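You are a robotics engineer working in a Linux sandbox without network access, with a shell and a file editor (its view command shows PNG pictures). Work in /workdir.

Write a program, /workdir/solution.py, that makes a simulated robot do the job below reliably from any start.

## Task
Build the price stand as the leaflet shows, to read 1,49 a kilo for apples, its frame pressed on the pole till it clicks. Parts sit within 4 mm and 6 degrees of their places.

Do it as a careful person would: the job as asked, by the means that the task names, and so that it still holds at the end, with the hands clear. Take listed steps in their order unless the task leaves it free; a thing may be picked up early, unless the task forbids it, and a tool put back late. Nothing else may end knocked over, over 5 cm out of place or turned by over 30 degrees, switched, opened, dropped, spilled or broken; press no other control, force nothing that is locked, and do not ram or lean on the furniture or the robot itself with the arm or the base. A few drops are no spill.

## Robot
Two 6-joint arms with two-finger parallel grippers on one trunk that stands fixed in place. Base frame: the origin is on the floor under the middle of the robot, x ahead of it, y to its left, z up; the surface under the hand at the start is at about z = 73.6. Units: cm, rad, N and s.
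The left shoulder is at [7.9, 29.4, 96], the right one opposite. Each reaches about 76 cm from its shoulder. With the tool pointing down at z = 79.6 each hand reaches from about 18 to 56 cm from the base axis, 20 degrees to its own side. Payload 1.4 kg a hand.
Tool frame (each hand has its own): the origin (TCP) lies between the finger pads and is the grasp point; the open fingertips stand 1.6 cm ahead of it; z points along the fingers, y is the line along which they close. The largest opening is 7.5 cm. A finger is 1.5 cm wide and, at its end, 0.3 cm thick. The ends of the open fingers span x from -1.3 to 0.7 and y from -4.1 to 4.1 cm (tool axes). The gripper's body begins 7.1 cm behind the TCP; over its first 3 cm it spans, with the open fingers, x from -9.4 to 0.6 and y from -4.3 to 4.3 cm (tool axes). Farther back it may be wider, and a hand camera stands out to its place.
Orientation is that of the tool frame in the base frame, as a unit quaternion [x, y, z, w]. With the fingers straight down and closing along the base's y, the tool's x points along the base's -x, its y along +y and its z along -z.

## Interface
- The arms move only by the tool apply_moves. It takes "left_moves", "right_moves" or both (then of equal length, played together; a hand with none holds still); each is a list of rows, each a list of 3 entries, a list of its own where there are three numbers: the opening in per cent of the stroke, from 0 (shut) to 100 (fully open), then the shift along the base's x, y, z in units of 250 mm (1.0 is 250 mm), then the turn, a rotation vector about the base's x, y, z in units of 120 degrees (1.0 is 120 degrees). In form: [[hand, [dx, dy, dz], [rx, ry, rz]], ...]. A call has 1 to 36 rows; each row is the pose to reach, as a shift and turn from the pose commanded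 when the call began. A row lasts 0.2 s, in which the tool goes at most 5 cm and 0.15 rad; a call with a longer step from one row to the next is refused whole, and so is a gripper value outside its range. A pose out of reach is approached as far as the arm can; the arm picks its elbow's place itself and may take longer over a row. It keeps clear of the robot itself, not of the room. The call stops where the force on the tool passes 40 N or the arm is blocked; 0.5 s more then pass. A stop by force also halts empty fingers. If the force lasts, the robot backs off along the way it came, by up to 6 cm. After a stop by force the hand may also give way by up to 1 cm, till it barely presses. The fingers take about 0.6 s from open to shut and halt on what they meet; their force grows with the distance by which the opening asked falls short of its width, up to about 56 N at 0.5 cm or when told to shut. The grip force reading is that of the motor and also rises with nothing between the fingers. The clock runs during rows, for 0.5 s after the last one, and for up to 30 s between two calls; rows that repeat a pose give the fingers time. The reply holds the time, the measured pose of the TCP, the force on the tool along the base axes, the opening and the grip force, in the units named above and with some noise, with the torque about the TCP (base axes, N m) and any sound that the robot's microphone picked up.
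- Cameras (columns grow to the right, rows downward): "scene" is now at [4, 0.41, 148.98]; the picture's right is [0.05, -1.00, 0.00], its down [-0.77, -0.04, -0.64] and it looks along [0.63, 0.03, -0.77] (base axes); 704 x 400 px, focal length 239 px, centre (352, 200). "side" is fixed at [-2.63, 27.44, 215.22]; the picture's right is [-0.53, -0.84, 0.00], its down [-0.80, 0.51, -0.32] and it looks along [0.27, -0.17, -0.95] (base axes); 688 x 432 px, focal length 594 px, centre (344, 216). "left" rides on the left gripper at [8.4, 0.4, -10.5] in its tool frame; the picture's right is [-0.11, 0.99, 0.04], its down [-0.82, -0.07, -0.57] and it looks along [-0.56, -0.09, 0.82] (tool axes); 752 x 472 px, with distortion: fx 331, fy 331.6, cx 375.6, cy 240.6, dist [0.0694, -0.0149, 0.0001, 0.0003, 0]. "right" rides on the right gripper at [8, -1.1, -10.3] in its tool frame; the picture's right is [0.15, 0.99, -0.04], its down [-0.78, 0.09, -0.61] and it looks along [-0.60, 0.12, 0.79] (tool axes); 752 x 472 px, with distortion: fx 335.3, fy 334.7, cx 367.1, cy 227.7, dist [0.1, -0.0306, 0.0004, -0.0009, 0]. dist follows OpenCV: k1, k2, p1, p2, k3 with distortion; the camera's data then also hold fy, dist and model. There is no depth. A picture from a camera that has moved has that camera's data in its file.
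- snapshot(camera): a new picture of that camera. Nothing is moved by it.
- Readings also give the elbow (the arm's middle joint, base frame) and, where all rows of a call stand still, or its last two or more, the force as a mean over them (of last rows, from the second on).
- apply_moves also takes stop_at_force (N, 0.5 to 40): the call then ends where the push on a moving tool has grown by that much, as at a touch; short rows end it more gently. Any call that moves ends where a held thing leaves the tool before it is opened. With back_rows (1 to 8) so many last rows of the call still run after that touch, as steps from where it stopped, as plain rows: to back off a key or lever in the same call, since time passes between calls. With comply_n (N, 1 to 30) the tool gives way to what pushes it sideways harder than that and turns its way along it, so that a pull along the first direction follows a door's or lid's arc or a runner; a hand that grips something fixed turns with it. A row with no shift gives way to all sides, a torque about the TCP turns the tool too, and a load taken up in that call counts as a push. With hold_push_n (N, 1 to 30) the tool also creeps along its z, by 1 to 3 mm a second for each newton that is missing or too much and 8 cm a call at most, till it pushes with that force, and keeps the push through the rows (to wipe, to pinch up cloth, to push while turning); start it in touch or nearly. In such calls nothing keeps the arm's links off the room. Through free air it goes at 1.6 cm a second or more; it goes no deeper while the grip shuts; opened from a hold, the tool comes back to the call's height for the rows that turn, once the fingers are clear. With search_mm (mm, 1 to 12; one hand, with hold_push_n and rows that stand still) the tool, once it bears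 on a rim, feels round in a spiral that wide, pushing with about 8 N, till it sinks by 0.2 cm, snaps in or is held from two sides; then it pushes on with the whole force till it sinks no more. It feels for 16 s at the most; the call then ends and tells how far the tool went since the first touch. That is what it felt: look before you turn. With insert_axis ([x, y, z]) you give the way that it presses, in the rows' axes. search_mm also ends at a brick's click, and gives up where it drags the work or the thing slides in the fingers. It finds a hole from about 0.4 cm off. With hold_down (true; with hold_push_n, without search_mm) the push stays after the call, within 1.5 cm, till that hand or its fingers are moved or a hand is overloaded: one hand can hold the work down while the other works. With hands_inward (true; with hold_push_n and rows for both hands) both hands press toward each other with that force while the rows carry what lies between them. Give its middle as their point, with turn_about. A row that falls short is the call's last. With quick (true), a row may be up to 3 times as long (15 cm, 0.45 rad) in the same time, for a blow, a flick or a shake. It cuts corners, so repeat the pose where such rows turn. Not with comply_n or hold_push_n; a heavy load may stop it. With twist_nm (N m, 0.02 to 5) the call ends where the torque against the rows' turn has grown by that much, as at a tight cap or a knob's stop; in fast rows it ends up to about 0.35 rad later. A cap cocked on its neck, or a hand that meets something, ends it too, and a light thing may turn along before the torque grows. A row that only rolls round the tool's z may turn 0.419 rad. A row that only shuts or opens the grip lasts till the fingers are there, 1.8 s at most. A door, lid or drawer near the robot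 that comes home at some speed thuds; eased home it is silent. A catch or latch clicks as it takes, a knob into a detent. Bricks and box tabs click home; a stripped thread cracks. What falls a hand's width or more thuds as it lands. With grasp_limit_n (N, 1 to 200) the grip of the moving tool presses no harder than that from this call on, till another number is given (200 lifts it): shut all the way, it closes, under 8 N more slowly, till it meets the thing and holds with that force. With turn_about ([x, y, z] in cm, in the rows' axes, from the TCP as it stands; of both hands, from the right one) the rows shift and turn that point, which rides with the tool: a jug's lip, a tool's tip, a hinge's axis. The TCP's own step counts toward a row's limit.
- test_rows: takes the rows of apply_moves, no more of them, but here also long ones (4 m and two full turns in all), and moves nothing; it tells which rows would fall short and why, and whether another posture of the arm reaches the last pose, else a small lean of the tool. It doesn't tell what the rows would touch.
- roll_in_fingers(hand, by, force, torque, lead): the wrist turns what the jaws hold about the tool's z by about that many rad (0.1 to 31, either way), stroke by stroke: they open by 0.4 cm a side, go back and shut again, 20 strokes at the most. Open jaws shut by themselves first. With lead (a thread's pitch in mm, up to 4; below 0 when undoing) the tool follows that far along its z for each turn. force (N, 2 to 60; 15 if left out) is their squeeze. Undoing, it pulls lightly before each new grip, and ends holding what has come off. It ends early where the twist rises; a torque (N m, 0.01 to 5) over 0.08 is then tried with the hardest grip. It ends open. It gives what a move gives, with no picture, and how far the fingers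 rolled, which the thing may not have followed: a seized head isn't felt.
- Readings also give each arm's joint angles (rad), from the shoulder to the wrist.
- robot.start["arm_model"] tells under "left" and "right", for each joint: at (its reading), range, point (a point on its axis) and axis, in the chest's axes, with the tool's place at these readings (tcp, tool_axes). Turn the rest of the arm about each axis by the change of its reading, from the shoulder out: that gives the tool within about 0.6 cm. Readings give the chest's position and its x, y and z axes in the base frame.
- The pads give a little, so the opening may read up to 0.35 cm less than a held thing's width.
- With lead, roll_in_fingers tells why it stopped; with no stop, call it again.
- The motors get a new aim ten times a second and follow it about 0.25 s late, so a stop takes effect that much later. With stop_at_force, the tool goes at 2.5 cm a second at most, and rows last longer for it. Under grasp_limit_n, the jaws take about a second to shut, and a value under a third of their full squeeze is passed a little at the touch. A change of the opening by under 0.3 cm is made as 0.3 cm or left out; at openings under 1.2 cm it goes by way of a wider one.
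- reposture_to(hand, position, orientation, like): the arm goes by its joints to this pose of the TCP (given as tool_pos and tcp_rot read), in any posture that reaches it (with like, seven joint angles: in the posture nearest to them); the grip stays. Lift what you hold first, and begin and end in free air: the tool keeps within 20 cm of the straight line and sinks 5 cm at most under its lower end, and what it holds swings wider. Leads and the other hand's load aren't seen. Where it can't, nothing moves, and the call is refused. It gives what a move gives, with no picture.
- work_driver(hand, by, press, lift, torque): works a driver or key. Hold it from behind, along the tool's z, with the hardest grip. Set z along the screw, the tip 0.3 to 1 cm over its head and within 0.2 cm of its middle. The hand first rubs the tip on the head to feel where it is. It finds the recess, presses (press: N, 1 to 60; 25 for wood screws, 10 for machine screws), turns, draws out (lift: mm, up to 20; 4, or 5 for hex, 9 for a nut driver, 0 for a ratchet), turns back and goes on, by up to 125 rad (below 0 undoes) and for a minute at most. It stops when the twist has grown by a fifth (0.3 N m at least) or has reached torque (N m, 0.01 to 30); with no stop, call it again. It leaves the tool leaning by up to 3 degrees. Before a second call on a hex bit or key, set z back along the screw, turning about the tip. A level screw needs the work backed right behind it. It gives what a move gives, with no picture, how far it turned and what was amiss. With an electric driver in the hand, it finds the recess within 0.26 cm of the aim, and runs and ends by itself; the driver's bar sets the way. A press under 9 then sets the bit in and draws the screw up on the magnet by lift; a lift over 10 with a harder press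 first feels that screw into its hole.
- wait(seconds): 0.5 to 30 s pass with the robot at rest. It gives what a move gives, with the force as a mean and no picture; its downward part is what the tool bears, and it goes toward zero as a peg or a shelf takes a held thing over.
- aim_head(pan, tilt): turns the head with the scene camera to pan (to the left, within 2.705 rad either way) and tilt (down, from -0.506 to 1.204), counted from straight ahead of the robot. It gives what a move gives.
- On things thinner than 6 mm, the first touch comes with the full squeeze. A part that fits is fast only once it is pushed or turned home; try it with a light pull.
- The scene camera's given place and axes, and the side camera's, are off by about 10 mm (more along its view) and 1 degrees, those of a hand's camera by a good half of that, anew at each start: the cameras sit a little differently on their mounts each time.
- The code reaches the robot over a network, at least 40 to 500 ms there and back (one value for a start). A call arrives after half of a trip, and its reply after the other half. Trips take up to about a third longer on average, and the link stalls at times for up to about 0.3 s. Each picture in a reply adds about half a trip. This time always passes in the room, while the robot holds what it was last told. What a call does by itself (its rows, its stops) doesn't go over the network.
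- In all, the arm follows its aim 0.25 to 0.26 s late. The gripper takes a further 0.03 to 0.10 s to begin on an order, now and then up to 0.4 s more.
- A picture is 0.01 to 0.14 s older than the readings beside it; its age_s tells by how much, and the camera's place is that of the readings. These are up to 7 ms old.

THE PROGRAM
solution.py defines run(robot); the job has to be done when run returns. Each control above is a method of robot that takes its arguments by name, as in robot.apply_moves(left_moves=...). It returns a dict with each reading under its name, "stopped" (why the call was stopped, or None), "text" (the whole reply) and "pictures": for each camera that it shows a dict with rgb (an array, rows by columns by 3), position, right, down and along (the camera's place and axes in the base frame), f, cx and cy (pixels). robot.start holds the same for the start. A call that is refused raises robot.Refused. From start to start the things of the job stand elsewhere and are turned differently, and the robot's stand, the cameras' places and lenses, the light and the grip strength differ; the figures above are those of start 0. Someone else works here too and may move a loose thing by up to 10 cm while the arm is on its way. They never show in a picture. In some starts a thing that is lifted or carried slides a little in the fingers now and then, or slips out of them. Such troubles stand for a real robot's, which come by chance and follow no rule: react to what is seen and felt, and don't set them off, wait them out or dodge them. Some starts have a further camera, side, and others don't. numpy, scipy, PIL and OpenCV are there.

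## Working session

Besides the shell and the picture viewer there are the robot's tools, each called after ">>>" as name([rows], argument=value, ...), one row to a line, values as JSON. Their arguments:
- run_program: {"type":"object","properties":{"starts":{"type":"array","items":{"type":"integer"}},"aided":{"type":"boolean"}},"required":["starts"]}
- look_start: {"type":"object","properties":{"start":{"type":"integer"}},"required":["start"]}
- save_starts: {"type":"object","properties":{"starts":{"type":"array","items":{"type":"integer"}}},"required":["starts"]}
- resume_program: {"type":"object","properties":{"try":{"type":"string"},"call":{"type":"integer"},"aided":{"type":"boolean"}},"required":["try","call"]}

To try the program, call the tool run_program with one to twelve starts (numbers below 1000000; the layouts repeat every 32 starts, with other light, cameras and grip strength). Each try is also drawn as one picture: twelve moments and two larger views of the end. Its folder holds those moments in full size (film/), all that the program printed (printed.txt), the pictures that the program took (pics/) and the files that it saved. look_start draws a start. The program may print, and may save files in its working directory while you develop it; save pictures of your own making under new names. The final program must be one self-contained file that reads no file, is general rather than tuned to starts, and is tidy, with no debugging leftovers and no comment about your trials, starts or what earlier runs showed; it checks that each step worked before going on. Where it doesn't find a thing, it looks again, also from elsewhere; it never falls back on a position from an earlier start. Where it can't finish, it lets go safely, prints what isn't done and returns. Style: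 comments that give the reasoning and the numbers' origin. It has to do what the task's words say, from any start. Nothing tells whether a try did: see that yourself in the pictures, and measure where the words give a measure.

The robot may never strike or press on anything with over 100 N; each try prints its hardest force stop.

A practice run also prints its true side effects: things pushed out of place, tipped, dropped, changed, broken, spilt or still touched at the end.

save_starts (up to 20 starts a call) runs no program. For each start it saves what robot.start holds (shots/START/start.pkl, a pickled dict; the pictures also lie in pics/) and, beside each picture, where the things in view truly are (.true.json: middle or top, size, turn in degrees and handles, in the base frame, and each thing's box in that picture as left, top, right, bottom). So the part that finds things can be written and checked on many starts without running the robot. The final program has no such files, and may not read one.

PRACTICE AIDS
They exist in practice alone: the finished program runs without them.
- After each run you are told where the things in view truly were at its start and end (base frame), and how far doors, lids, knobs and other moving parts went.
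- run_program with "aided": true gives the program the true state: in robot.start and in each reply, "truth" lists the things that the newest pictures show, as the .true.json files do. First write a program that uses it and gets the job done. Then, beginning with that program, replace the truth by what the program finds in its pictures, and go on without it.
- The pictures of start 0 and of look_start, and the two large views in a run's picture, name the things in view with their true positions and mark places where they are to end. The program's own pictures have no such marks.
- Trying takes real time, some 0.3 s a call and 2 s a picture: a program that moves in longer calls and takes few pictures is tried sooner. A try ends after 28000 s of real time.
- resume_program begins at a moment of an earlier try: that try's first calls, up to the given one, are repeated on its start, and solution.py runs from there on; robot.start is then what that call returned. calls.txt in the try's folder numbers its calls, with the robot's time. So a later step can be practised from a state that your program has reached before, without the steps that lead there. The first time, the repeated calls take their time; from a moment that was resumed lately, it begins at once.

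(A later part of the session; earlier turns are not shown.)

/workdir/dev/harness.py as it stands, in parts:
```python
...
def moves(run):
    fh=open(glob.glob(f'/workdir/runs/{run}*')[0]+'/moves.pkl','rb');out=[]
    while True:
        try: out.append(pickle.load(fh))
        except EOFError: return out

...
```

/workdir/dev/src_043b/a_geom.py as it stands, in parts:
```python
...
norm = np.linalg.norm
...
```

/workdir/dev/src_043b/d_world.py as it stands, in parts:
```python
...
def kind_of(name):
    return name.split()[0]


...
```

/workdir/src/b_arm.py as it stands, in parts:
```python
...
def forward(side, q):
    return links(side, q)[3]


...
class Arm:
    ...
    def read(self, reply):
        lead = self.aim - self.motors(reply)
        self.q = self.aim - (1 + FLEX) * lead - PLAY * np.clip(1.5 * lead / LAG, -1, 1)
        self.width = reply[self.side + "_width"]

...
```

```bash
cd /workdir && cat src/e_rig.py src/d_world.py
```

```text
# ------------------------------------------------------- moving and looking
# How loosely a thing rests: standard deviations of three shifts and three turns.

ON_TABLE = (0.4, 0.4, 0.03, 0.003, 0.003, 0.03)
STANDING = (0.15, 0.15, 0.02, 0.04, 0.02, 0.04)
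LYING = (0.4, 0.4, 0.4, 0.05, 0.05, 0.05)
# Between the pads, in the tool's axes: a part can only slide and turn along them.
GRIPPED = (0.3, 0.04, 0.3, 0.012, 0.06, 0.012)
HEAD_READING = vec(1, 1, 1.5, 0.02, 0.02, 0.02)
TABLE = 73.9    # the nominal height; the robot may stand 1 cm higher or lower
# Shares of matching edge points. A right fit gives 0.6 to 0.9, clutter about 0.2,
# and a fit that has slipped by one edge up to 0.45.
SURE, FOUND = 0.62, 0.48
# The finger's outline that faces the hand camera: x, thickness behind the pad, z.
FINGER_LINE = np.array([[0.92, 1.99, -5.08], [0.76, 0.62, -1.4], [0.55, 0.26, 1.53], [0.55, 0, 1.53],
                        [-0.53, 0, 1.57], [-1.8, 0, 0.15], [-4.14, 0, -3.5]])
HAND_CORNERS = np.transpose(grid([-9.4, 0.8], [-6.2, 6.2], [-10, -6.6]))
# Swung outward, the arms hide nothing of the table from the head.
PARKED = {"left": vec(0.85, 0, 1.6, 1.2, 0, 0), "right": vec(-0.85, 0, 1.6, 1.2, 0, 0)}


class Rig:
    """Both arms, the cameras and what they have found out about the things."""

    def __init__(self, robot):
        self.robot = robot
        self.left, self.right = self.arms = Arm(robot, "left"), Arm(robot, "right")
        self.left.other, self.right.other = self.right, self.left
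        self.rng = np.random.default_rng(0)
        self.world = World(1.0, TABLE)
        self.daring = 0     # how much of the spare in the arms' balls is given up
        self.head, self.head_error = None, np.eye(4)    # its camera as read, and the true one in those axes
        self.brink = vec(30, 0)     # the table's near edge; a cautious guess till it is seen

    def inland(self, points):
        """How far a set of points stays on the table, from its near edge."""
        return (points[..., 0] - self.brink[0] - self.brink[1] * points[..., 1]).min(-1)

    def holder(self, name):
        return next((arm for arm in self.arms if arm.held == name), None)

    def place(self, name):
        """A thing's pose; a held one goes with its hand."""
        for arm in self.arms:
            if arm.held:
                self.world.move(arm.held, arm.tool @ arm.in_hand)
        return self.world.poses.get(name)

    def room(self, arm, q, width=None, without=(), alone=False):
        """The least gap round the arm at these joint angles, with what it holds
        or else with an empty hand of that width. `alone` leaves the other arm out."""
        self.place(None)
        if width is None:
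            # A heavy part sways and sags, so it gets a millimetre more for each newton.
            load = self.world.balls(arm.held, arm.in_hand) + [0, 0, 0, 0.15 * arm.load] if arm.held else ()
            balls, without = arm.balls(q, max(arm.width, arm.opening), load), (arm.held, *without)
        else:
            balls = arm.balls(q, width)
        balls[..., :14, 3] -= self.daring
        gap = self.world.room(balls, without)
        gap = np.minimum(gap, gap_between(balls[..., :2, :], balls[..., 9:, :]) + 1)
        if not alone:
            other = arm.other
            gap = np.minimum(gap, arm_gap(balls, other.balls(other.q, other.width)))
        return gap

    def strain(self, arm, tools, widths, alone=True):
        """The cost of each tool pose: it grows as slack and room run out."""
        q, slack = arm.joints(tools)
        cost, near = np.full(slack.shape, np.inf), slack > -0.3 * self.daring
        if near.any():
            room = self.room(arm, q[near], np.broadcast_to(widths, slack.shape)[near], alone=alone)
            cost[near] = np.where(room > 0.1, 2 / (0.5 + slack[near]) + 0.4 / np.maximum(room, 0.1), np.inf)
        return cost

    def go(self, arm, goal):
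        """Takes an arm to these joint angles on a free way."""
        route = find_route(arm.q, goal, lambda q: self.room(arm, q), self.rng)
        if route is None:
            raise Trouble(f"no free way for the {arm.side} arm")
        arm.travel(route)

    def reach(self, arm, tool):
        """Takes a tool to a pose on a free way."""
        goal, slack = arm.joints(tool)
        if slack < -0.8:
            raise Trouble(f"the {arm.side} hand can't reach that far")
        self.go(arm, goal)

    def park(self, arm):
        if np.abs(arm.q - PARKED[arm.side]).max() > 0.2:
            self.go(arm, PARKED[arm.side])

    def hiders(self, arm, own):
        """The arm's parts as (shape, pose, margin), for its own camera or another."""
        fingers = [Solid(piece * [1, s, 1]) for piece in finger_corners(arm.width) for s in (1, -1)]
        parts = [(finger, arm.tool, 0.07 if own else 0.25) for finger in fingers] + [(Solid(HAND_CORNERS), arm.tool, 0.2)]
        return parts if own else parts + [(Balls(arm.balls(arm.q, arm.width)[:16]), np.eye(4), 0.3)]

    def face(self, arm, points, merit, distances, without=(), busy=None):
        """Takes the hand's camera to where it sees the points, if it can. `merit`
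        rates the directions from the points to the camera. The other arm is left
        room to go on to the joint angles `busy`."""
        middle, other = np.mean(points, axis=0), arm.other
        azimuth, elevation, distance = grid(np.arange(24) * np.pi / 12, rad([8, 20, 32, 45, 60, 75]), distances)
        eyes = shift(*middle) @ rz(azimuth) @ ry(-elevation) @ shift(distance, 0, 0) @ ry(-np.pi / 2)
        # The fingers fill one half of the picture, so aim 17 degrees off its middle.
        tools = eyes[:, None] @ rz(np.arange(12) * np.pi / 6) @ rx(-0.29) @ inv(arm.mount)
        q, slack = arm.joints(tools)
        self.place(None)
        hiders = self.hiders(other, False) + [
            (self.world.shape(n), M, 0) for n, M in self.world.poses.items() if n not in without]
        score = np.full(slack.shape, -np.inf)
        for i in np.flatnonzero(slack.max(1) > 1):
            eye = eyes[i, :3, 3]
            hidden = np.any([s.hides(apply(inv(M), eye), apply(inv(M), points), m) for s, M, m in hiders], axis=0)
            score[i] = merit(unit(eye - middle)) - 2 * hidden.mean() - 0.01 * distance[i]
        x, y, z = np.moveaxis(apply(inv(tools @ arm.mount), points), -1, 0)
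        score -= 2 * np.mean((abs(x) > z) | (y < -0.62 * z) | (y > 0.05 * z), axis=-1)    # out of the free half
        score = np.where(slack > 1, score - 0.05 * norm(q - arm.q, axis=-1), -np.inf).ravel()
        q = q.reshape(-1, 6)[np.argsort(-score)[:np.isfinite(score).sum()]]
        q = q[arm_gap(arm.balls(q, arm.width), other.balls(other.q if busy is None else busy, STROKE)) > 3]
        for goal in q[self.room(arm, q) > 3][:12:2] if len(q) else ():
            route = find_route(arm.q, goal, lambda q: self.room(arm, q), self.rng)
            if route:
                arm.travel(route)
                return True
        return False

    def calibrate(self, arm):
        """The camera's given place in the hand is about 0.5 cm off. Its own
        fingers show the true one, which is what grasping needs. Of two pictures
        with different backgrounds, the one that matches better is taken."""
        line, results = FINGER_LINE + [0, arm.width / 2, 0], []
        mounts = arm.given_mount @ shift(*grid(*[np.arange(-1.8, 1.81, 0.12)] * 2, np.arange(-3.2, 3.21, 0.16)))
        for view in (View(self.robot.start["pictures"][arm.side]), arm.snapshot()):
            fit = Fit()
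            fit.add_view("camera", view, arm.given_mount)
            fit.tie("base", "camera", (0.4, 0.4, 0.7, 0.01, 0.01, 0.01))
            fit.add_body("fingers", Outline([line, line * [1, -1, 1]]), np.eye(4), on="base")
            likeliest = np.argsort(-fit.rate("fingers", arm.given_mount @ inv(mounts)))[:40:4]
            best_of(fit, [{"camera": M} for M in mounts[likeliest]], (8, 4, 2))
            results.append((fit.quality()[0], fit.poses["camera"]))
        quality, arm.mount = max(results, key=lambda result: result[0])
        self.note("calibrated", [r[0] for r in results], twist(inv(results[0][1]) @ results[1][1]))
        if quality < SURE:      # one finger alone gives 0.5
            raise Trouble(f"the {arm.side} camera doesn't show its fingers")

    def scene(self, names, views, without=(), margin=0.3):
        """A fit of the cameras and the named things, tied as they rest. The other
        things only hide."""
        world, fit = self.world, Fit()
        self.place(None)
        fit.views = views
        if "scene" in views:
            fit.poses["scene"] = self.head @ self.head_error
            fit.tie("base", "scene", HEAD_READING, self.head)
        for arm in self.arms:
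            fit.poses[arm.side] = arm.camera
            fit.tie("base", arm.side, arm.doubt * READING, at=inv(arm.mount))
            for own, seen_by in ((True, arm), (False, arm.other)):
                for shape, M, spare in self.hiders(arm, own):
                    fit.add_block(shape, M, spare, arm.side, [seen_by.side])
        for name, M in world.poses.items():
            if name in names:
                fit.add_body(name, world.shape(name), M)
            elif name not in without:
                fit.add_block(world.shape(name), M, margin)
        for name in names:
            parent, sigma, seat = world.rests[name]
            arm = next((arm for arm in self.arms if arm.side == parent), None)
            if arm:
                fit.tie(parent, name, GRIPPED, inv(arm.mount) @ arm.squared(), at=inv(arm.in_hand))
            elif parent in names:
                fit.tie(parent, name, sigma, seat)
            else:
                fit.tie("base", name, sigma, world.level(world.poses[name]) if sigma is ON_TABLE else None)
        return fit

    def locate(self, fit, arms, more):
        """Finds the hands' cameras one after the other, by the resting things in
        their own pictures. A held part is left out of the onlooker's picture till
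        the end, where it tells that part's direction well but not its distance."""
        views, fit.views, bodies = fit.views, {}, dict(fit.bodies)
        marks = [name for name in bodies if not self.holder(name)]
        for name in set(bodies) - set(marks):
            fit.add_body(name, self.world.shape(name), fit.poses[name], views=[self.holder(name).side])

        def moved(changes):
            return [{n: change @ fit.poses[n] for n in (v, arm.held) if n in fit.poses} for change in changes]

        for arm in sorted(arms, key=lambda arm: bool(arm.held)):
            v, doubt = arm.side, arm.doubt + more
            fit.views[v] = views[v]
            if marks:
                found = [fit.poses[v]] + search(fit, v, marks, doubt, self.rng, int(2 + 5 * doubt))
                best_of(fit, moved(found @ inv(fit.poses[v])), (7, 4, 3), marks, v)
        fit.bodies = bodies
        if arm.held in bodies and len(arms) == 2 and doubt > 0.5:
            middle, eye = apply(fit.poses[arm.held], self.world.shape(arm.held).middle), fit.poses[arm.other.side]
            seen = [apply(eye @ inv(M), middle) for M in search(fit, arm.other.side, [arm.held], doubt, self.rng, 1)]
            best_of(fit, moved(shift(*spot - middle + depth * unit(spot - eye[:3, 3]))
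                               for spot in [middle] + seen for depth in np.linspace(-1.8, 1.8, 7)), (6, 3), bodies)

    def fitted(self, views, names, focus, more):
        """One fit of the hands' pictures, and the share of its worst match."""
        fit = self.scene(names, views)
        self.locate(fit, [getattr(self, side) for side in views], more)
        fit.solve((5, 3, 2))
        for name in focus:
            best_of(fit, [{}] + [{name: M} for M in self.alternatives(fit, name, 3, 1 + more)], (3, 2), [name])
        # A part that shows few points, some of them faint, gets the benefit of the doubt.
        shares = [(share * count + 15 * SURE) / (count + 15) for share, count in map(fit.quality, focus) if count > 10]
        shares += [share for share, count in (fit.quality(view=v) for v in views) if count > 20]
        return float(min(shares, default=0)), fit

    def look(self, arms, names, focus=()):
        """Fits new pictures from these hands and learns from them where the
        tools and the named things are. Those in focus may have slid a little.
        Each of them has to match, and so has each picture as a whole; if that
        isn't sure, the search is made again more widely. A wide part that still
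        matches badly from both hands may have turned between the pads."""
        views, results = {arm.side: arm.snapshot() for arm in arms}, []
        held, in_hand = arms[0].held, arms[0].in_hand
        for more in (0, 0.8):
            results.append(self.fitted(views, names, focus, more))
            if results[-1][0] > SURE:
                break
        if held in ("frame", "card") and len(arms) == 2 and all(fit.quality(held)[0] < SURE for _, fit in results):
            for angle in rad([15, -15, 30, -30, 45, -45]):
                arms[0].in_hand = ry(angle) @ in_hand
                share, fit = self.fitted(views, names, focus, 0.4)
                # An unlikely pose has to match better.
                results.append((min(share, fit.quality(held)[0]) - (SURE - FOUND), fit))
            arms[0].in_hand = in_hand
        share, fit = max(results, key=lambda result: result[0])
        self.last, self.shares = fit, [round(float(r[0]), 2) for r in results]
        if share < FOUND:
            raise Trouble(f"the {' and the '.join(focus or names)} can't be seen where expected")
        for arm in self.arms:
            arm.seen_at(fit.poses[arm.side], arm in arms and (len(arms) == 2 or names != [arm.held]))
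            if arm.held in names:
                arm.in_hand = inv(arm.tool) @ fit.poses[arm.held]
        self.world.update({name: fit.poses[name] for name in names})

    def sees(self, arms, names, focus=()):
        """A look that tells whether it matched."""
        try:
            self.look(arms, names, focus)
        except Trouble:
            return False
        return True

    def alternatives(self, fit, name, count, spread=1):
        """Other likely poses of a thing within the play of its rest. Thin parts
        have pairs of close edges, between which a local fit can slip."""
        _, _, _, weight = next(tie for tie in fit.ties if tie[1] == name)
        steps = self.rng.normal(size=(1500, 6)) * self.rng.uniform(0.3, 2.5 * spread, (1500, 1)) @ np.linalg.inv(weight).T
        poses = fit.poses[name] @ pose(Rotation.from_rotvec(steps[:, 3:]).as_matrix(), steps[:, :3])
        corners = self.world.balls(name)[:, :3]
        chosen = [fit.poses[name]]
        for M in poses[np.argsort(-fit.rate(name, poses))[:60]]:
            if len(chosen) <= count and norm(apply(np.array(chosen), corners) - apply(M, corners), axis=2).max(1).min() > 0.3:
                chosen.append(M)
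        return chosen[1:]
# ---------------------------------------------------------------- the things
# Boxes (x0, x1, y0, y1, z0, z1, rounding), measured by fitting them to close
# pictures. All parts share one scale, which is found at each start. A part's
# origin is the middle of its bottom; its front looks along -y.

def block(x, y, z0, z1, rounding=0.03, at=(0, 0)):
    return [[at[0] - x, at[0] + x, at[1] - y, at[1] + y, z0, z1, rounding]]


def ring(outer, inner, z0, z1, at=(0, 0)):
    (X, Y), (x, y) = outer, inner
    return [b for s in (-1, 1) for b in block((X - x) / 2, Y, z0, z1, at=(at[0] + s * (X + x) / 2, at[1]))
            + block(x, (Y - y) / 2, z0, z1, at=(at[0], at[1] + s * (Y + y) / 2))]


def frame_boxes():
    """Socket, floor, back wall, middle wall, front lip, then the posts."""
    boxes = [[-9.45, 9.45, *b] for b in ([-1.08, 1.1, 2, 2.75], [0.65, 0.94, 2.75, 7.4],
                                         [-0.26, 0.16, 2.75, 6.63], [-1.08, -0.77, 2.75, 3.3])]
    for x in (-4.6, 0, 4.6):
        boxes += [[x - 0.245, x + 0.245, -0.77, -0.26, 2.75, 5.82], [x - 0.55, x + 0.55, -1.08, -0.77, 3.3, 5.82]]
    for s in (-1, 1):
        boxes += [[*sorted([s * 9.45, s * inner]), *b] for inner, b in (
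            (9.05, [0.16, 0.65, 2.75, 7.4]), (9.0, [-0.77, -0.26, 2.75, 5.82]), (8.65, [-1.08, -0.77, 3.3, 5.82]))]
    return ring((1.09, 1.09), (0.535, 0.535), 0, 2) + [b + [0.04] for b in boxes]


SLOTS = [(x, y) for y in (-4, 4) for x in (-7.2, 0, 7.2)]
POLE_HOLDER, CARD_HOLDER, PEG = (11.3, 0), (-3, 4.25), (-3, -3.57)
PLATES = ("foot", "board", "rack")
BOXES = {
    "foot": block(6.5, 6.5, 0, 0.8, 0.37) + ring((1.297, 1.297), (0.735, 0.735), 0.8, 3.19),
    "pole": block(0.7, 0.7, 0, 7, 0.05) + block(0.5, 0.5, 7, 8.6, 0.1),
    "frame": frame_boxes(),
    "tile": block(2, 0.2, 0, 5.8),
    "card": block(9, 0.2, 0, 12.5),
    "board": block(13.5, 6, 0, 1, 0.17) + ring((9.75, 0.78), (9.25, 0.3), 1, 3.35, CARD_HOLDER)
    + ring((1.6, 1.6), (0.85, 0.85), 1, 3, POLE_HOLDER) + block(0.5, 0.5, 1, 2.6, at=PEG),
    "rack": block(10.5, 6, 0, 1, 0.18) + [b for at in SLOTS for b in ring((2.65, 0.77), (2.18, 0.32), 1, 2.8, at)],
    "leaflet": block(21, 0.2, 0, 28) + [[-20.1, 20.1, -0.25, 0, z - 0.05, z + 0.05, 0] for z in (0.9, 12.9, 25)]
    + [[x - 0.05, x + 0.05, -0.25, 0, 0.9, 25, 0] for x in np.linspace(-20.1, 20.1, 5)],     # its printed lines
}
# Fewer and fuller boxes, for keeping clear.
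HULLS = {
    **BOXES,
    "foot": BOXES["foot"][:1] + block(1.3, 1.3, 0.8, 3.2),
    "frame": block(1.09, 1.09, 0, 2) + block(9.45, 1.09, 2, 5.82) + block(9.45, 0.6, 5.82, 7.4, at=(0, 0.34)),
    "board": BOXES["board"][:1] + BOXES["board"][-1:] + block(9.75, 0.78, 1, 3.35, at=CARD_HOLDER)
    + block(1.6, 1.6, 1, 3, at=POLE_HOLDER),
    "rack": BOXES["rack"][:1] + [b for at in SLOTS for b in block(2.65, 0.77, 1, 2.8, at=at)],
    "leaflet": block(21.5, 7, 0, 28.5, at=(0, 6.3)),
}
# The robot's own platform, the mast of its head and the feet of its arms.
TRUNK = [[-12, 16.7, -45, 45, 60, 89.5], [-9, 3, -5, 5, 89, 160], [2, 10, 26, 34, 89, 97], [2, 10, -34, -26, 89, 97]]


class Joint:
    """Where a part belongs: its seat on its parent, that deep under the rim.

    The fits have half a millimetre of play, less than the arms can hit. So a part
    finds the opening by touch, on a `way` of x, y, height over the rim, share of
    the tilt about its corner, and yaw. The way overshoots by some millimetres,
    which the soft arm takes up."""

    def __init__(self, parent, seat, depth, way, corner=0, tilt=(0, 0)):
        self.parent, self.seat, self.depth = parent, seat, depth
        self.way, self.corner, self.tilt = way, vec(corner, 0, 0), vec(*tilt, 0)

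    def poses(self, scale):
        """The way as poses in the seat's axes."""
        return [shift(x, y, z + self.depth * scale) @ turn(share * self.tilt + yaw * UP, scale * self.corner)
                for x, y, z, share, yaw in self.way]


def pocket(x):
    """A tile comes tilted and off to one side, slides down along the middle wall
    till its low corner is in, is drawn sideways against the post and set upright."""
    return Joint("frame", (x, -0.515, 2.75), 3.07, corner=-2, tilt=(0.04, -0.2), way=[
        (0.75, -0.3, 1.3, 1, -0.04), (0.75, -0.3, -0.15, 1, -0.04), (0.75, 0.6, -0.25, 1, -0.04),
        (0.6, 0.6, -0.65, 1, -0.04), (-0.7, 0.6, -0.7, 1, -0.04), (-0.7, 0.6, -0.65, 0.65, 0.04),
        (-0.4, 0.4, -1.2, 0, 0.02), (0, 0.1, -1.6, 0, 0)])


# A square peg rubs round on the rim, ever wider and harder, till it drops in.
SPIRAL = [(0, 0, 0.6, 0, 0), (0, 0, -0.25, 0, 0),
          *[(r * np.cos(15 * np.pi * r), r * np.sin(15 * np.pi * r), -0.1 - r, 0, 0) for r in np.linspace(0.2, 0.6, 19)],
          (0, 0, -0.7, 0, 0), (0, 0, -1.2, 0, 0)]
# In the leaflet's order.
JOINTS = {
    "foot": Joint("table", (0, 0, 0), 0, [(0, 0, 1.5, 0, 0)]),
    "pole": Joint("foot", (0, 0, 0.8), 2.39, SPIRAL),
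    "frame": Joint("pole", (0, 0, 7), 1.6, SPIRAL),
    "tile one": pocket(-6.9), "tile four": pocket(-2.3), "tile nine": pocket(2.3), "tile kilo": pocket(6.9),
    # The card comes up against the tiles' backs, then slides down along the back wall.
    "card": Joint("frame", (0, 0.405, 2.75), 4.65, corner=9, tilt=(0, 0.085), way=[
        (-0.8, 0.15, 1.8, 1, 0), (-0.8, 0.15, -0.2, 1, 0), (-0.8, -0.8, -0.3, 1, 0), (-0.8, -0.8, -0.9, 1, 0),
        (-0.8, 0.6, -0.95, 1, 0), (-0.8, 0.6, -1.4, 1, 0), (0.7, 0.5, -1.45, 1, 0), (0.5, 0.7, -1.7, 0, -0.02),
        (-0.4, 0.7, -1.9, 0, 0.02), (0, 0.2, -2.5, 0, 0)]),
}


def kind_of(name):
    return name.split()[0]


def lying(M):
    return M[2, 2] < 0.9


class World:
    """Where the things are believed to be, and the room that they leave."""

    def __init__(self, scale, table, poses=(), rests=()):
        self.scale, self.table = scale, table
        self.shapes = {kind: Shape(boxes, self.size(kind)) for kind, boxes in BOXES.items()}
        self.poses = dict(poses)
        self.rests = dict(rests)    # name: (what it rests on, how loosely, its seat there if it has one)

    def size(self, name):
        return 1 if name == "leaflet" else self.scale

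    def shape(self, name):
        return self.shapes[kind_of(name)]

    def at(self, x, y, z):
        """A shift given in the parts' nominal measures."""
        return shift(x * self.scale, y * self.scale, z * self.scale)

    def level(self, M):
        """The nearest pose that stands flat on the table."""
        return shift(*M[:2, 3], self.table) @ rz(yaw_of(M))

    def hull(self, name):
        return np.array(HULLS[kind_of(name)])[:, :6] * self.size(name)

    def middle(self, name):
        return apply(self.poses[name], self.shape(name).middle)

    def over(self, name, points):
        """Which of the points are over a thing's plate."""
        return np.all(abs(apply(inv(self.poses[name]), points)[..., :2]) < self.hull(name)[0, [1, 3]], axis=-1)

    def ground(self, points):
        """The height of the table, or of the plate, under each point."""
        return self.table + sum(self.over(n, points) * self.hull(n)[0, 5] for n in PLATES if n in self.poses)

    def move(self, name, M):
        """Puts a thing elsewhere, with all that rests on it."""
        for other, (parent, _, _) in self.rests.items():
            if parent == name and other in self.poses:
                self.move(other, M @ inv(self.poses[name]) @ self.poses[other])
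        self.poses[name] = M

    def update(self, poses):
        for name in sorted(poses, key=lambda n: -len(self.family(n))):
            self.move(name, poses[name])

    def settle(self, name, M):
        """Notes a thing as resting loosely where it was found."""
        self.move(name, M)
        if name in PLATES or name == "leaflet":
            self.rests[name] = ("table", ON_TABLE if name in PLATES else LYING, None)
            return
        plate = next((n for n in PLATES if n in self.poses and self.over(n, self.middle(name))), "table")
        self.rests[name] = (plate, LYING if lying(M) else STANDING, None)

    def family(self, name):
        """A thing and all that rests on it."""
        return [name] + [n for other, rest in self.rests.items() if rest[0] == name for n in self.family(other)]

    def company(self, name):
        """All that rests, directly or not, on the same thing as this one."""
        parent = self.rests[name][0]
        return self.company(parent) if parent in self.poses else self.family(name)

    def balls(self, name, M=np.eye(4), radius=0.2):
        """Small balls along the edges of a thing's hull."""
        points = []
        for box in self.hull(name):
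            lo, hi = box[0::2] + radius, np.maximum(box[1::2] - radius, box[0::2] + radius)
            axes = [np.linspace(a, b, int(np.ceil((b - a) / 2.5 - 0.1)) + 1) for a, b in zip(lo, hi)]
            points += list(np.transpose(grid(*axes)))
        return placed(M, np.c_[points, np.full(len(points), radius)])

    def room(self, balls, without=(), only=None, table=True):
        """The least gap between the balls and the things, for each set of balls."""
        names = [n for n in only or self.poses if n not in without]
        boxes = [(self.poses[n], box) for n in names for box in self.hull(n)]
        gap = np.full(balls.shape[:-1], 9.0)
        if only is None:
            boxes += [(np.eye(4), np.array(box)) for box in TRUNK]
            if table:
                gap = np.minimum(gap, balls[..., 2] - balls[..., 3] - self.table)
        points, radii, gap = balls[..., :3].reshape(-1, 3), balls[..., 3].ravel(), gap.ravel()
        for M, box in boxes:
            beyond = np.abs(apply(inv(M @ shift(*(box[0::2] + box[1::2]) / 2)), points)) - (box[1::2] - box[0::2]) / 2
            outside = np.maximum(beyond, 0)
            gap = np.minimum(gap, np.sqrt(np.einsum("ij,ij->i", outside, outside)) - radii)
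        return gap.reshape(balls.shape[:-1]).min(-1)


def gap_between(a, b):
    """The least gap between two sets of balls."""
    squares = (np.sum(a[..., :3] ** 2, -1)[..., :, None] + np.sum(b[..., :3] ** 2, -1)[..., None, :]
               - 2 * a[..., :3] @ np.swapaxes(b[..., :3], -1, -2))
    return (np.sqrt(np.maximum(squares, 0)) - a[..., :, None, 3] - b[..., None, :, 3]).min((-1, -2))


def arm_gap(a, b):
    """The room between two arms' balls. The robot itself halts when links or
    hand bodies come within 4 cm of each other."""
    return np.minimum(gap_between(a, b), gap_between(a[..., :16, :], b[..., :16, :]) - 3.5)


def find_route(start, goal, room, rng):
    """Corners of a way in joint space on which `room` stays at 2 cm, or near the
    ends at what it is there. Corners are drawn round the two ends and between
    them, mostly with the shoulder drawn back, which lifts the hand."""
    reach = vec(40, 40, 35, 25, 20, 12)     # cm that a rad of each joint moves the hand
    ends = np.minimum(room(np.array([start, goal])) - 0.25, 2)

    def length(a, b):
        return norm((b - a) * reach, axis=-1)

    def free(a, b):
        for step in (12, 1.5):
            path = np.linspace(a, b, int(length(a, b) / step) + 3)[1:-1]
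            need = np.minimum(ends[0] + 0.1 * length(start, path), ends[1] + 0.1 * length(path, goal))
            if np.any(room(path) < np.minimum(need, 2)):
                return False
        return True

    if free(start, goal):
        return [goal]
    middles = start + rng.choice([0, 0, 0.25, 0.5, 0.75, 1, 1], (1000, 1)) * (goal - start)
    spread = rng.uniform(0.2, 1.6, (1000, 1)) * (rng.normal(size=(1000, 6)) * [0.25, 0.2, 0.3, 0.3, 0.25, 0.3]
                                                 - [0, 0.3, 0, 0, 0, 0])
    corners = np.clip(middles + spread, LOWEST + 0.1, HIGHEST - 0.1)
    corners = corners[room(corners) > 2.5]
    trees = [[start]], [[goal]]
    for corner in sorted(corners, key=lambda q: length(start, q) + length(q, goal))[::2]:
        ways = []
        for tree in trees:
            nearest = sorted(tree[1:], key=lambda way: length(way[-1], corner) + 10 * len(way))[:1]
            way = next((way + [corner] for way in tree[:1] + nearest if free(way[-1], corner)), None)
            if way:
                tree.append(way)
                ways.append(way)
        if len(ways) == 2:
            return ways[0][1:] + ways[1][-2::-1]
    return None
```

```bash
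cd /workdir && sed -n 95,319p src/b_arm.py; cat dev/replay.py dev/harness.py dev/quiet.py
```

```text
class Arm:
    """One arm: what it was told, where it reads to be and where it truly is."""

    def __init__(self, robot, side):
        self.robot, self.side = robot, side
        self.aim, self.opening = self.motors(robot.start), STROKE
        self.read(robot.start)
        self.lag = np.array([-LAG, LAG])    # for moving down and up; learned as it goes
        self.mount = self.given_mount = inv(forward(side, self.q)) @ camera_pose(robot.start["pictures"][side])
        self.forget()
        self.held, self.in_hand = None, None    # a part's name, and its pose in the tool's axes
        self.grasp = None                   # the tool's planned pose in that part's axes
        self.firm = None                    # the opening at which it was gripped
        self.load = 0                       # that part's weight, N
        self.view = None                    # its camera's last picture
        self.other = None                   # the other arm
        self.heard = ""                     # the sounds during its moves since the last grasp

    def forget(self):
        """Takes the readings for true again."""
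        self.foot, self.offsets = np.eye(4), np.zeros(6)
        self.error = self.usual = np.eye(4)     # the tool's own offset, in this posture and on the whole
        self.checked = None                     # the read pose at which the true one was last seen
        self.sightings = []                     # joint angles, and what they told of the offsets

    def snapshot(self):
        self.view = View(self.robot.snapshot(camera=self.side)["pictures"][self.side])
        return self.view

    def motors(self, reply):
        R = Rotation.from_quat(reply[self.side + "_tcp_rot"]).as_matrix()
        return inverse(self.side, pose(R, reply[self.side + "_tool_pos"]))[0]

    def read(self, reply):
        lead = self.aim - self.motors(reply)
        self.q = self.aim - (1 + FLEX) * lead - PLAY * np.clip(1.5 * lead / LAG, -1, 1)
        self.width = reply[self.side + "_width"]

    def true(self, q):
        return self.foot @ forward(self.side, q + self.offsets) @ self.error

    @property
    def tool(self):
        return self.true(self.q)

    @property
    def camera(self):
        return self.tool @ self.mount

    @property
    def doubt(self):
        """How much of the readings' error may be new since it was last seen."""
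        if self.checked is None:
            return 2.0      # at first the things' places are as unsure
        distance, angle = apart(self.checked, forward(self.side, self.q))
        return min(0.2 + distance / 25 + angle / 0.8, 1.0)

    def seen_at(self, camera, checked):
        """Notes where pictures put the hand's camera. If that was checked against
        other things, the fixed offsets are fitted anew to all postures so far."""
        tool, read = camera @ inv(self.mount), forward(self.side, self.q)
        if checked:
            joints = twist(inv(read) @ forward(self.side, self.q + 1e-4 * np.eye(6))).T / 1e-4
            rows = np.c_[np.c_[joints, np.eye(6), adjoint(inv(read))[:, :3]] * OFFSETS, twist(inv(read) @ tool)]
            self.sightings = [s for s in self.sightings if norm(s[0] - self.q) > 0.3] + [(self.q, rows / SCATTER[:, None])]
            rows = np.vstack([rows for _, rows in self.sightings] + [np.eye(15, 16)])
            fitted = OFFSETS * np.linalg.lstsq(rows[:, :-1], rows[:, -1], rcond=None)[0]
            self.offsets, self.usual, self.foot, self.checked = fitted[:6], untwist(fitted[6:12]), shift(*fitted[12:]), read
        self.error = inv(self.foot @ forward(self.side, self.q + self.offsets)) @ tool

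    def squared(self):
        """The held part's pose in the tool, put flat between the pads."""
        off = inv(self.in_hand @ self.grasp)
        return inv(self.grasp @ shift(off[0, 3], 0, off[2, 3]) @ ry(np.arctan2(off[0, 2], off[2, 2])))

    def joints(self, tool):
        return inverse(self.side, inv(self.foot) @ tool @ inv(self.error), self.offsets)

    def hand(self, tool, width, load=()):
        """The hand's balls at a tool pose, with those of a load in the tool's axes."""
        lens = apply(self.mount, [0, 0, -0.8])
        parts = [placed(tool, [*BODY_BALLS, [*lens, 2.6], [*(lens + [0, 0, -10]) / 2, 1.5], *load])]
        parts += [placed(tool @ shift(0, s * width / 2, 0), np.array(FINGER_BALLS) * [1, s, 1, 1]) for s in (1, -1)]
        return np.concatenate(parts, axis=-2)

    def balls(self, q, width, load=()):
        """Nine balls for the links, seven for the hand's body, then the rest."""
        *arm, tool = (self.foot @ M for M in links(self.side, q + self.offsets))
        parts = [placed(M, balls) for M, balls in zip(arm, LINK_BALLS)]
        return np.concatenate(parts + [self.hand(tool @ self.error, width, load)], axis=-2)

    def send(self, aims):
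        """Plays joint aims as rows, split where they would be too long."""
        aims = np.clip(aims, LOWEST + 0.003, HIGHEST - 0.003)
        while len(aims):
            rows = [self.aim]
            for aim in aims:
                distance, angle = apart(forward(self.side, rows[-1]), forward(self.side, aim))
                rows += list(np.linspace(rows[-1], aim, int(max(distance / 4.2, angle / 0.13)) + 2)[1:])
            start, goals = forward(self.side, self.aim), forward(self.side, np.array(rows[1:37]))
            shifts, turns = (goals - start)[:, :3, 3] / 25, twist(goals @ inv(start))[:, 3:] / rad(120)
            moves = [[100 * self.opening / STROKE, s.tolist(), t.tolist()] for s, t in zip(shifts, turns)]
            reply = self.robot.apply_moves(**{self.side + "_moves": moves})
            self.aim, aims = rows[:37][-1], rows[37:]
            self.heard += str(reply.get("heard", ""))
            self.read(reply)
            if reply["stopped"] or "out of reach" in reply["text"]:
                short = reply["stopped"] or np.abs(self.aim - self.q).max() > 0.2
                self.reset(reply)
                self.other.reset(reply)
                if short:
                    raise Trouble(f"the {self.side} arm was stopped ({reply['stopped'] or 'out of reach'})")

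    def reset(self, reply):
        """A stop, or a row that falls short, changes the poses from which both
        arms' rows count. So the present pose is commanded outright."""
        self.aim = np.clip(self.motors(reply), LOWEST + 0.01, HIGHEST - 0.01)
        M = forward(self.side, self.aim)
        with contextlib.suppress(self.robot.Refused):
            reply = self.robot.reposture_to(hand=self.side, position=M[:3, 3].tolist(), like=reply[self.side + "_joint angles"],
                                            orientation=Rotation.from_matrix(M[:3, :3]).as_quat().tolist())
        self.read(reply)

    def bend(self, q, force):
        """How far the aims must lead for the tool to push upward with that force."""
        levers = (forward(self.side, q + 1e-4 * np.eye(6)) - forward(self.side, q))[:, 2, 3] / 1e-4
        return (1 + FLEX) * force * levers / SPRING

    def skid(self):
        """Which way the held part's lower end slides for each cm that the arm is
        sent on after that has touched down, since the wrist gives most."""
        way = ((self.true(self.q + self.bend(self.q, 0.1)) - self.tool) @ self.in_hand)[:3, 3]
        return way / way[2] - UP

    def follow(self, path, free=True):
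        """Takes the joints along a path. Each aim leads by its joint's lag, and a
        joint with next to nothing to do is left stuck. A move through free air
        shows the lags anew."""
        aims, at, way = [], self.q.copy(), np.zeros(6, int)
        lag = self.lag * friction(at)
        lead = np.clip(self.aim - at - self.bend(at, self.load), *(0.7 * lag + 0.3 * lag[::-1]))
        for q in path:
            moves = np.abs(q - at) > 0.75 * STICK
            rising = (q > at).astype(int)
            extra = 0.2 * (2 * rising - 1) * np.abs(self.bend(q, self.load))    # a load adds friction
            lead = np.where(moves, self.lag[rising, range(6)] * friction(q) + extra, lead)
            if not aims:    # take up the slack first, so that all joints start together
                aims.append(at + 0.8 * lead + self.bend(at, self.load))
            at, way = np.where(moves, q, at), np.where(moves, 2 * rising - 1, way)
            aims.append(at + lead + self.bend(q, self.load))
        self.send(aims + aims[-1:])
        if free and apart(forward(self.side, self.q), forward(self.side, at))[0] > 3:
            raise Trouble(f"the {self.side} arm didn't get where it was sent")
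        if free and self.load < 3:
            for j in np.flatnonzero(way):
                self.lag[int(way[j] > 0), j] += 0.25 * np.clip(at[j] - self.q[j], -0.015, 0.015)
            self.lag = np.clip(self.lag, [-1.7 * LAG, 0.4 * LAG], [-0.4 * LAG, 1.7 * LAG])

    def press(self, force):
        """Pushes straight down with that force and lets up again."""
        bend, lag = self.bend(self.q, -force), self.lag * friction(self.q)
        lead = np.where(np.abs(bend) > STICK, lag[(bend > 0).astype(int), range(6)], lag.mean(0))
        self.send([self.q + lead + share * bend for share in (0, 0.25, 0.5, 0.75, 1, 1, 1, 1, 0.5)]
                  + [self.q + lag.mean(0)] * 2)

    def travel(self, corners):
        """Goes straight in joint space from corner to corner, easing in and out."""
        path = []
        for a, b in zip([self.q] + corners, corners):
            poses = forward(self.side, np.linspace(a, b, 9))
            distance, angle = apart(poses[:-1], poses[1:])
            n = int(np.maximum(distance / 2.5, angle / 0.09).sum()) + 2
            path += [a + (b - a) * (1 - np.cos(np.pi * k / n)) / 2 for k in range(1, n + 1)]
        self.follow(path)
        if self.doubt > 0.9:
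            self.error = self.usual

    def trace(self, corners, step, free=False):
        """Moves the true tool along straight lines from pose to pose. It pauses at
        each, since the trailing joints would cut the corner."""
        path, slack = self.joints(np.array([M for a, b in zip([self.tool] + corners, corners)
                                            for M in [*straight(a, b, step), b, b, b]][:-3]))
        if slack[-1] < -0.8:
            raise Trouble(f"the {self.side} hand can't reach that far")
        self.follow(path, free)

    def line(self, *corners, step=1.0):
        """Straight moves through free air."""
        self.trace(list(corners), step, free=True)

    def settle(self, tool, tolerance, at=np.eye(4)):
        """Brings the tool within a tolerance: three lengths and three angles, of
        the pose `at` that rides on it. Stuck joints stay put exactly, so each try
        moves only the set of joints that promises the least miss, counting 2 mrad
        of scatter for every joint that moves."""
        for _ in range(5):
            back = inv(self.tool @ at)
            miss = twist(back @ tool @ at) / tolerance
            if norm(miss) < 1:
                return
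            J = (twist(back @ self.true(self.q + 1e-4 * np.eye(6)) @ at) / tolerance).T / 1e-4
            options = [(miss @ miss, np.zeros(6))]
            for chosen in map(np.array, itertools.product((False, True), repeat=6)):
                step = np.zeros(6)
                step[chosen] = np.linalg.lstsq(J[:, chosen], miss, rcond=None)[0]
                inside = (self.q + step > LOWEST + LAG) & (self.q + step < HIGHEST - LAG)
                if np.all((np.abs(step) > STICK)[chosen]) and np.all(inside[chosen]):
                    options.append((np.sum((J @ step - miss) ** 2) + np.sum((0.002 * J[:, chosen]) ** 2), step))
            step = min(options, key=lambda option: option[0])[1]
            if not step.any():
                return
            self.follow([self.q + step])

    def grip(self, opening):
        self.opening = float(np.clip(opening, 0, STROKE))
        self.follow([self.q])
        self.send([self.aim])       # the fingers may begin late; a row that is theirs alone waits for them


def camera_pose(picture):
    U, _, V = np.linalg.svd(np.stack([picture[k] for k in ("right", "down", "along")], axis=1))
    return pose(U @ V, picture["position"])


# offline replay of recorded looks
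import glob,json,pickle,sys,time,os
for _f in sorted(glob.glob('/workdir/src/*.py')): exec(compile(open(_f).read(),_f,'exec'))
exec(open('/workdir/dev/harness.py').read());Rig.look=_look
def looks(run):
    d=glob.glob(f'/workdir/runs/{run}*')[0];out={};fh=open(d+'/looks.pkl','rb')
    files=sorted((f for f in glob.glob(d+'/pics/*.png') if not f.split('/')[-1].startswith('000_')),key=lambda f:int(f.split('/')[-1].split('_')[0]))
    calls=[int(l.split()[0]) for l in open(d+'/calls.txt') if 'snapshot' in l];pic=dict(zip(calls[::-1],files[::-1]))
    while True:
        try: r=pickle.load(fh)
        except EOFError: break
        out[r[0]+len(r[2])]=(*r,pic)
    return out
class Player:
    Refused=Exception;start={}
    def __init__(s,n,pic): s.n=n;s.pic=pic
    def snapshot(s,camera):
        s.n+=1;f=s.pic[s.n];assert camera in f.split('/')[-1],(camera,f);p=json.load(open(f[:-3]+'json'));p['rgb']=cv2.imread(f)[...,::-1]
        return dict(pictures={camera:p})
def state(rec):
    n,b,sides,names,focus,kw,pic=rec;g=load(Job,Player(n,pic),b)
    return g,[getattr(g,s) for s in sides],names,focus
def again(rec):
    g,arms,names,focus=state(rec)
    try: g.look(arms,names,focus,**rec[5])
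    except Trouble as e: print('TROUBLE',e)
    return g
import json,re,pickle,os,time,glob,traceback
np.set_printoptions(precision=2,suppress=True,linewidth=200)
exec(open('/workdir/dev/bundle.py').read())
exec(open('/workdir/dev/truthworld.py').read())
class Proxy:
    def __init__(s,r,n=0): s.r=r;s.n=n;s.start=r.start;s.Refused=r.Refused;s.truth={t['name']:t for t in r.start.get('truth',[])};s.verbose=False
    def __getattr__(s,k):
        f=getattr(s.r,k)
        def call(**kw):
            s.n+=1
            try: rep=s.rep=f(**kw)
            except s.Refused as e: print(f'   [{s.n}] {k}: NOTE refused',e);s.n-=1;raise
            for t in rep.get('truth') or []: s.truth[t['name']]=t
            t=rep.get('text','')
            odd=[l for l in t.split('\n') if l and not re.match(r"(left|right)(_\w+|_mean force|_joint angles| joints allow a turn about the tool's z of):|chest |head pan|t:|truth|taken|stops so far",l)]
            if rep.get('stopped') or odd: print(f'   [{s.n}] {k}: NOTE',odd)
            return rep
        return call
def deg(x): return np.r_[x[:3],np.degrees(x[3:])]
_look=Rig.look
def look(self,arms,names,focus=(),**kw):
    before={n:self.place(n) for n in names};e0={a.side:a.tool for a in arms};d=[round(float(a.doubt),2) for a in arms];t=time.time();self.last=None
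    with open('looks.pkl','ab') as fh: pickle.dump((self.robot.n,dumps(self),[a.side for a in arms],names,focus,kw),fh)
    try: r=_look(self,arms,names,focus,**kw)
    finally:
        f=self.last
        if f is not None:
            print(f' look[{self.robot.n}] {"+".join(a.side[0] for a in arms)} doubt{d} {time.time()-t:.1f}s S{self.shares}',' '.join(f'{n.split()[-1]}:'+'/'.join(f'{f.quality(n,v)[0]:.2f}' for v in f.views) for n in names),
              *[f'd{a.side[0]}{deg(twist(inv(e0[a.side])@a.tool))}' for a in arms],*[f'd_{n}{deg(twist(inv(before[n])@self.place(n)))}' for n in focus])
            for v in f.views: cv2.imwrite(f'k{self.robot.n:03d}{v[0]}.jpg',draw(f,v,2,True)[...,::-1],[1,88])
    return r
Rig.look=look
import sys,types
_m=sys.modules['sol']=types.ModuleType('sol')
for _k,_v in list(globals().items()):
    if isinstance(_v,type) and _v.__module__==__name__: _v.__module__='sol';setattr(_m,_k,_v)
def dumps(g):
    r,last,sh=g.robot,getattr(g,'last',None),g.world.shapes;g.robot=g.left.robot=g.right.robot=g.last=g.world.shapes=None
    vs=[a.view for a in g.arms];g.left.view=g.right.view=None
    b=pickle.dumps((r.n,g.__dict__));g.left.view,g.right.view=vs;g.robot=g.left.robot=g.right.robot=r;g.last=last;g.world.shapes=sh
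    return b
def save(g,tag):
    open(f'state_{tag}.pkl','wb').write(dumps(g));print(f'== checkpoint {tag} at call {g.robot.n}')
def load(cls,robot,path):
    n,d=pickle.loads(open(path,'rb').read() if isinstance(path,str) else path);g=cls.__new__(cls);g.__dict__=d
    g.robot=g.left.robot=g.right.robot=Proxy(robot,n);g.world.shapes=World(g.world.scale,0).shapes
    g.left.other,g.right.other=g.right,g.left
    for a in g.arms:
        for k,v in dict(sightings=[],foot=np.eye(4),usual=np.eye(4),offsets=np.zeros(6)).items(): a.__dict__.setdefault(k,v)
    for k,(p,s,seat) in g.world.rests.items():
        for S in (ON_TABLE,ENTERED,SEATED,LYING,STANDING):
            if tuple(s)==S: g.world.rests[k]=(p,S,seat)
    return g
def resume(robot,run,n):
    "state as it was before the look that began after call n"
    fh=open(glob.glob(f'/workdir/runs/{run}*')[0]+'/looks.pkl','rb')
    while True:
        r=pickle.load(fh)
        if r[0]==n: break
    g=load(Job,robot,r[1]);return g,[getattr(g,s) for s in r[2]],r[3],r[4]
_follow=Arm.follow
def follow(self,path,*a):
    q0=self.q.copy();lag=self.lag.copy();r=_follow(self,path,*a)
    with open('moves.pkl','ab') as fh: pickle.dump((self.robot.n,self.side,q0,np.array(path),self.q.copy(),self.aim.copy(),lag,self.held),fh)
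    d=deg(twist(inv(forward(self.side,path[-1]))@forward(self.side,self.q)))
    print(f'   mv[{self.robot.n}] {self.side[0]} {sys._getframe(1).f_code.co_name} {apart(forward(self.side,q0),forward(self.side,path[-1]))[0]:.1f} miss',(forward(self.side,self.q)-forward(self.side,path[-1]))[:3,3],'q',np.round(1000*(self.q-path[-1])).astype(int),'F',self.robot.rep[self.side+'_ft_force'],*(['w%.2f'%self.width] if len(path)==1 else []))
    return r
Arm.follow=follow
def states(run):
    fh=open(glob.glob(f'/workdir/runs/{run}*')[0]+'/looks.pkl','rb');out={}
    while True:
        try: r=pickle.load(fh)
        except EOFError: return out
        out[r[0]]=r
class Nobody:
    Refused=Exception;start={}
def offline(run,n=None):
    S=states(run);g=load(Job,Nobody(),S[max(k for k in S if n is None or k<=n)][1])
    for a in g.arms: a.__dict__.setdefault('load',0)
    return g

def moves(run):
    fh=open(glob.glob(f'/workdir/runs/{run}*')[0]+'/moves.pkl','rb');out=[]
    while True:
        try: out.append(pickle.load(fh))
        except EOFError: return out

def checkpoint(robot,pattern):
    for path in glob.glob(f'/workdir/runs/{pattern}'):
        g=load(Job,robot,path)
        if all(np.abs(a.motors(robot.start)-a.q).max()<0.012 for a in g.arms):
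            print(path)
            for a in g.arms: a.reset(robot.start)
            return g

def note(self,*a):
    if a[0]=="mark": return save(self,a[1].split()[-1])
    if len(a)==4 and np.shape(a[1])==(4,4): print('    cand',a[0],a[1][:3,3],'yaw %.0f up %.2f col %.2f edge %.2f'%(np.degrees(yaw_of(a[1])),a[1][2,2],a[2],a[3]))
    else: print(*[deg(x) if np.shape(x)==(6,) else np.round(x,2) if not isinstance(x,str) else x for x in a])
    if a[0]=='=====': save(self,'before_'+a[1].split()[-1]);print('time %.0f'%(time.time()-T0))
T0=time.time()
Survey.note=note
_seek=Survey.seek
def seek(self,views,v,name,*a):
    t=time.time();r=_seek(self,views,v,name,*a);print(f' seek[{self.robot.n}]',name,v,r,'%.1fs'%(time.time()-t),self.world.rests.get(name,[0])[0])
    if name in('tile 6',) or len(views)==1 and (v!='scene' or 'tile one' in self.world.poses):
        f=self.scene([n for n in self.world.poses if not self.holder(n)],views);f.match(2)
        for k in views: cv2.imwrite(f'k{self.robot.n:03d}s{k[0]}.jpg',draw(f,k,2,True)[...,::-1],[1,88])
    return r
Survey.seek=seek
_figure=Survey.figure
def figure(self,views,v,name):
    r=_figure(self,views,v,name);print(' figure',name,v,r);return r
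Survey.figure=figure
def run(robot):
    g=Job(Proxy(robot));g.build();save(g,'end');print('time %.0f'%(time.time()-T0),'calls',g.robot.n)
_run=run
def run(robot):
    out=sys.stdout
    with open('log.txt','w',buffering=1) as sys.stdout:
        try: _run(robot)
        except BaseException: traceback.print_exc(file=sys.stdout);print('CRASH',traceback.format_exc()[-300:],file=out)
    sys.stdout=out
```

```bash
cd /workdir && cat > dev/lifts.py <<'EOF'
exec(open('/workdir/dev/replay.py').read())
import collections
out=collections.defaultdict(list)
for run in sys.argv[1:]:
  for d in sorted(glob.glob(f'/workdir/runs/{run}_start*')):
    r=d.split('/')[-1]
    try: M=moves(r)
    except Exception as e: continue
    prev={'left':None,'right':None}
    for n,side,q0,path,q,aim,lag,held in M:
        if held and prev[side] is None and len(path)>1:
            a=forward(side,path[-1])[:3,3]-forward(side,q0)[:3,3]
            if 2.5<norm(a)<9 and a[2]>2.5:
                miss=(forward(side,q)-forward(side,path[-1]))[:3,3]
                out[kind_of(held)].append((norm(miss),miss[2],r,n))
        prev[side]=held
for k,v in out.items():
    v.sort(reverse=True);print(k,len(v),'median %.2f'%np.median([x[0] for x in v]),[(round(a,2),round(b,2),r[:3]+'/'+r[9:],n) for a,b,r,n in v[:8]])
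EOF
python3 dev/lifts.py 043 044 046 049 2>&1 | sed 's/np.float64//g'
```

```text
foot 42 median 0.43 [((1.35), (-0.91), '044/390', 20), ((1.08), (-0.87), '044/391', 22), ((0.9), (-0.67), '043/339', 22), ((0.86), (-0.52), '049/459', 22), ((0.82), (-0.5), '049/479', 22), ((0.77), (-0.56), '044/403', 20), ((0.64), (-0.46), '046/433', 20), ((0.63), (-0.34), '043/332', 20)]
pole 46 median 0.24 [((2.44), (-2.05), '049/479', 45), ((0.63), (-0.54), '043/326', 20), ((0.62), (-0.58), '044/390', 38), ((0.53), (-0.46), '049/469', 45), ((0.5), (-0.42), '044/401', 39), ((0.48), (-0.44), '046/433', 37), ((0.44), (-0.38), '044/411', 38), ((0.42), (-0.39), '046/421', 21)]
frame 49 median 0.23 [((0.65), (0.57), '043/341', 78), ((0.64), (0.3), '049/470', 81), ((0.61), (0.58), '046/436', 73), ((0.6), (0.5), '046/417', 120), ((0.53), (0.34), '046/425', 86), ((0.52), (0.3), '046/421', 51), ((0.5), (0.18), '049/466', 78), ((0.48), (0.24), '049/479', 93)]
tile 170 median 0.17 [((1.29), (-1.19), '046/426', 307), ((1.04), (-1.02), '046/416', 200), ((0.92), (-0.77), '044/391', 191), ((0.68), (-0.63), '046/416', 234), ((0.6), (-0.58), '044/401', 183), ((0.54), (0.29), '044/403', 226), ((0.51), (-0.33), '046/421', 197), ((0.51), (0.46), '044/391', 252)]
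card 41 median 0.24 [((1.52), (1.51), '044/394', 270), ((1.12), (1.1), '049/474', 331), ((0.76), (0.67), '049/469', 380), ((0.72), (0.71), '044/404', 268), ((0.56), (0.53), '044/401', 245), ((0.5), (0.49), '043/331', 318), ((0.5), (0.36), '044/403', 260), ((0.45), (0.38), '044/391', 313)]
```

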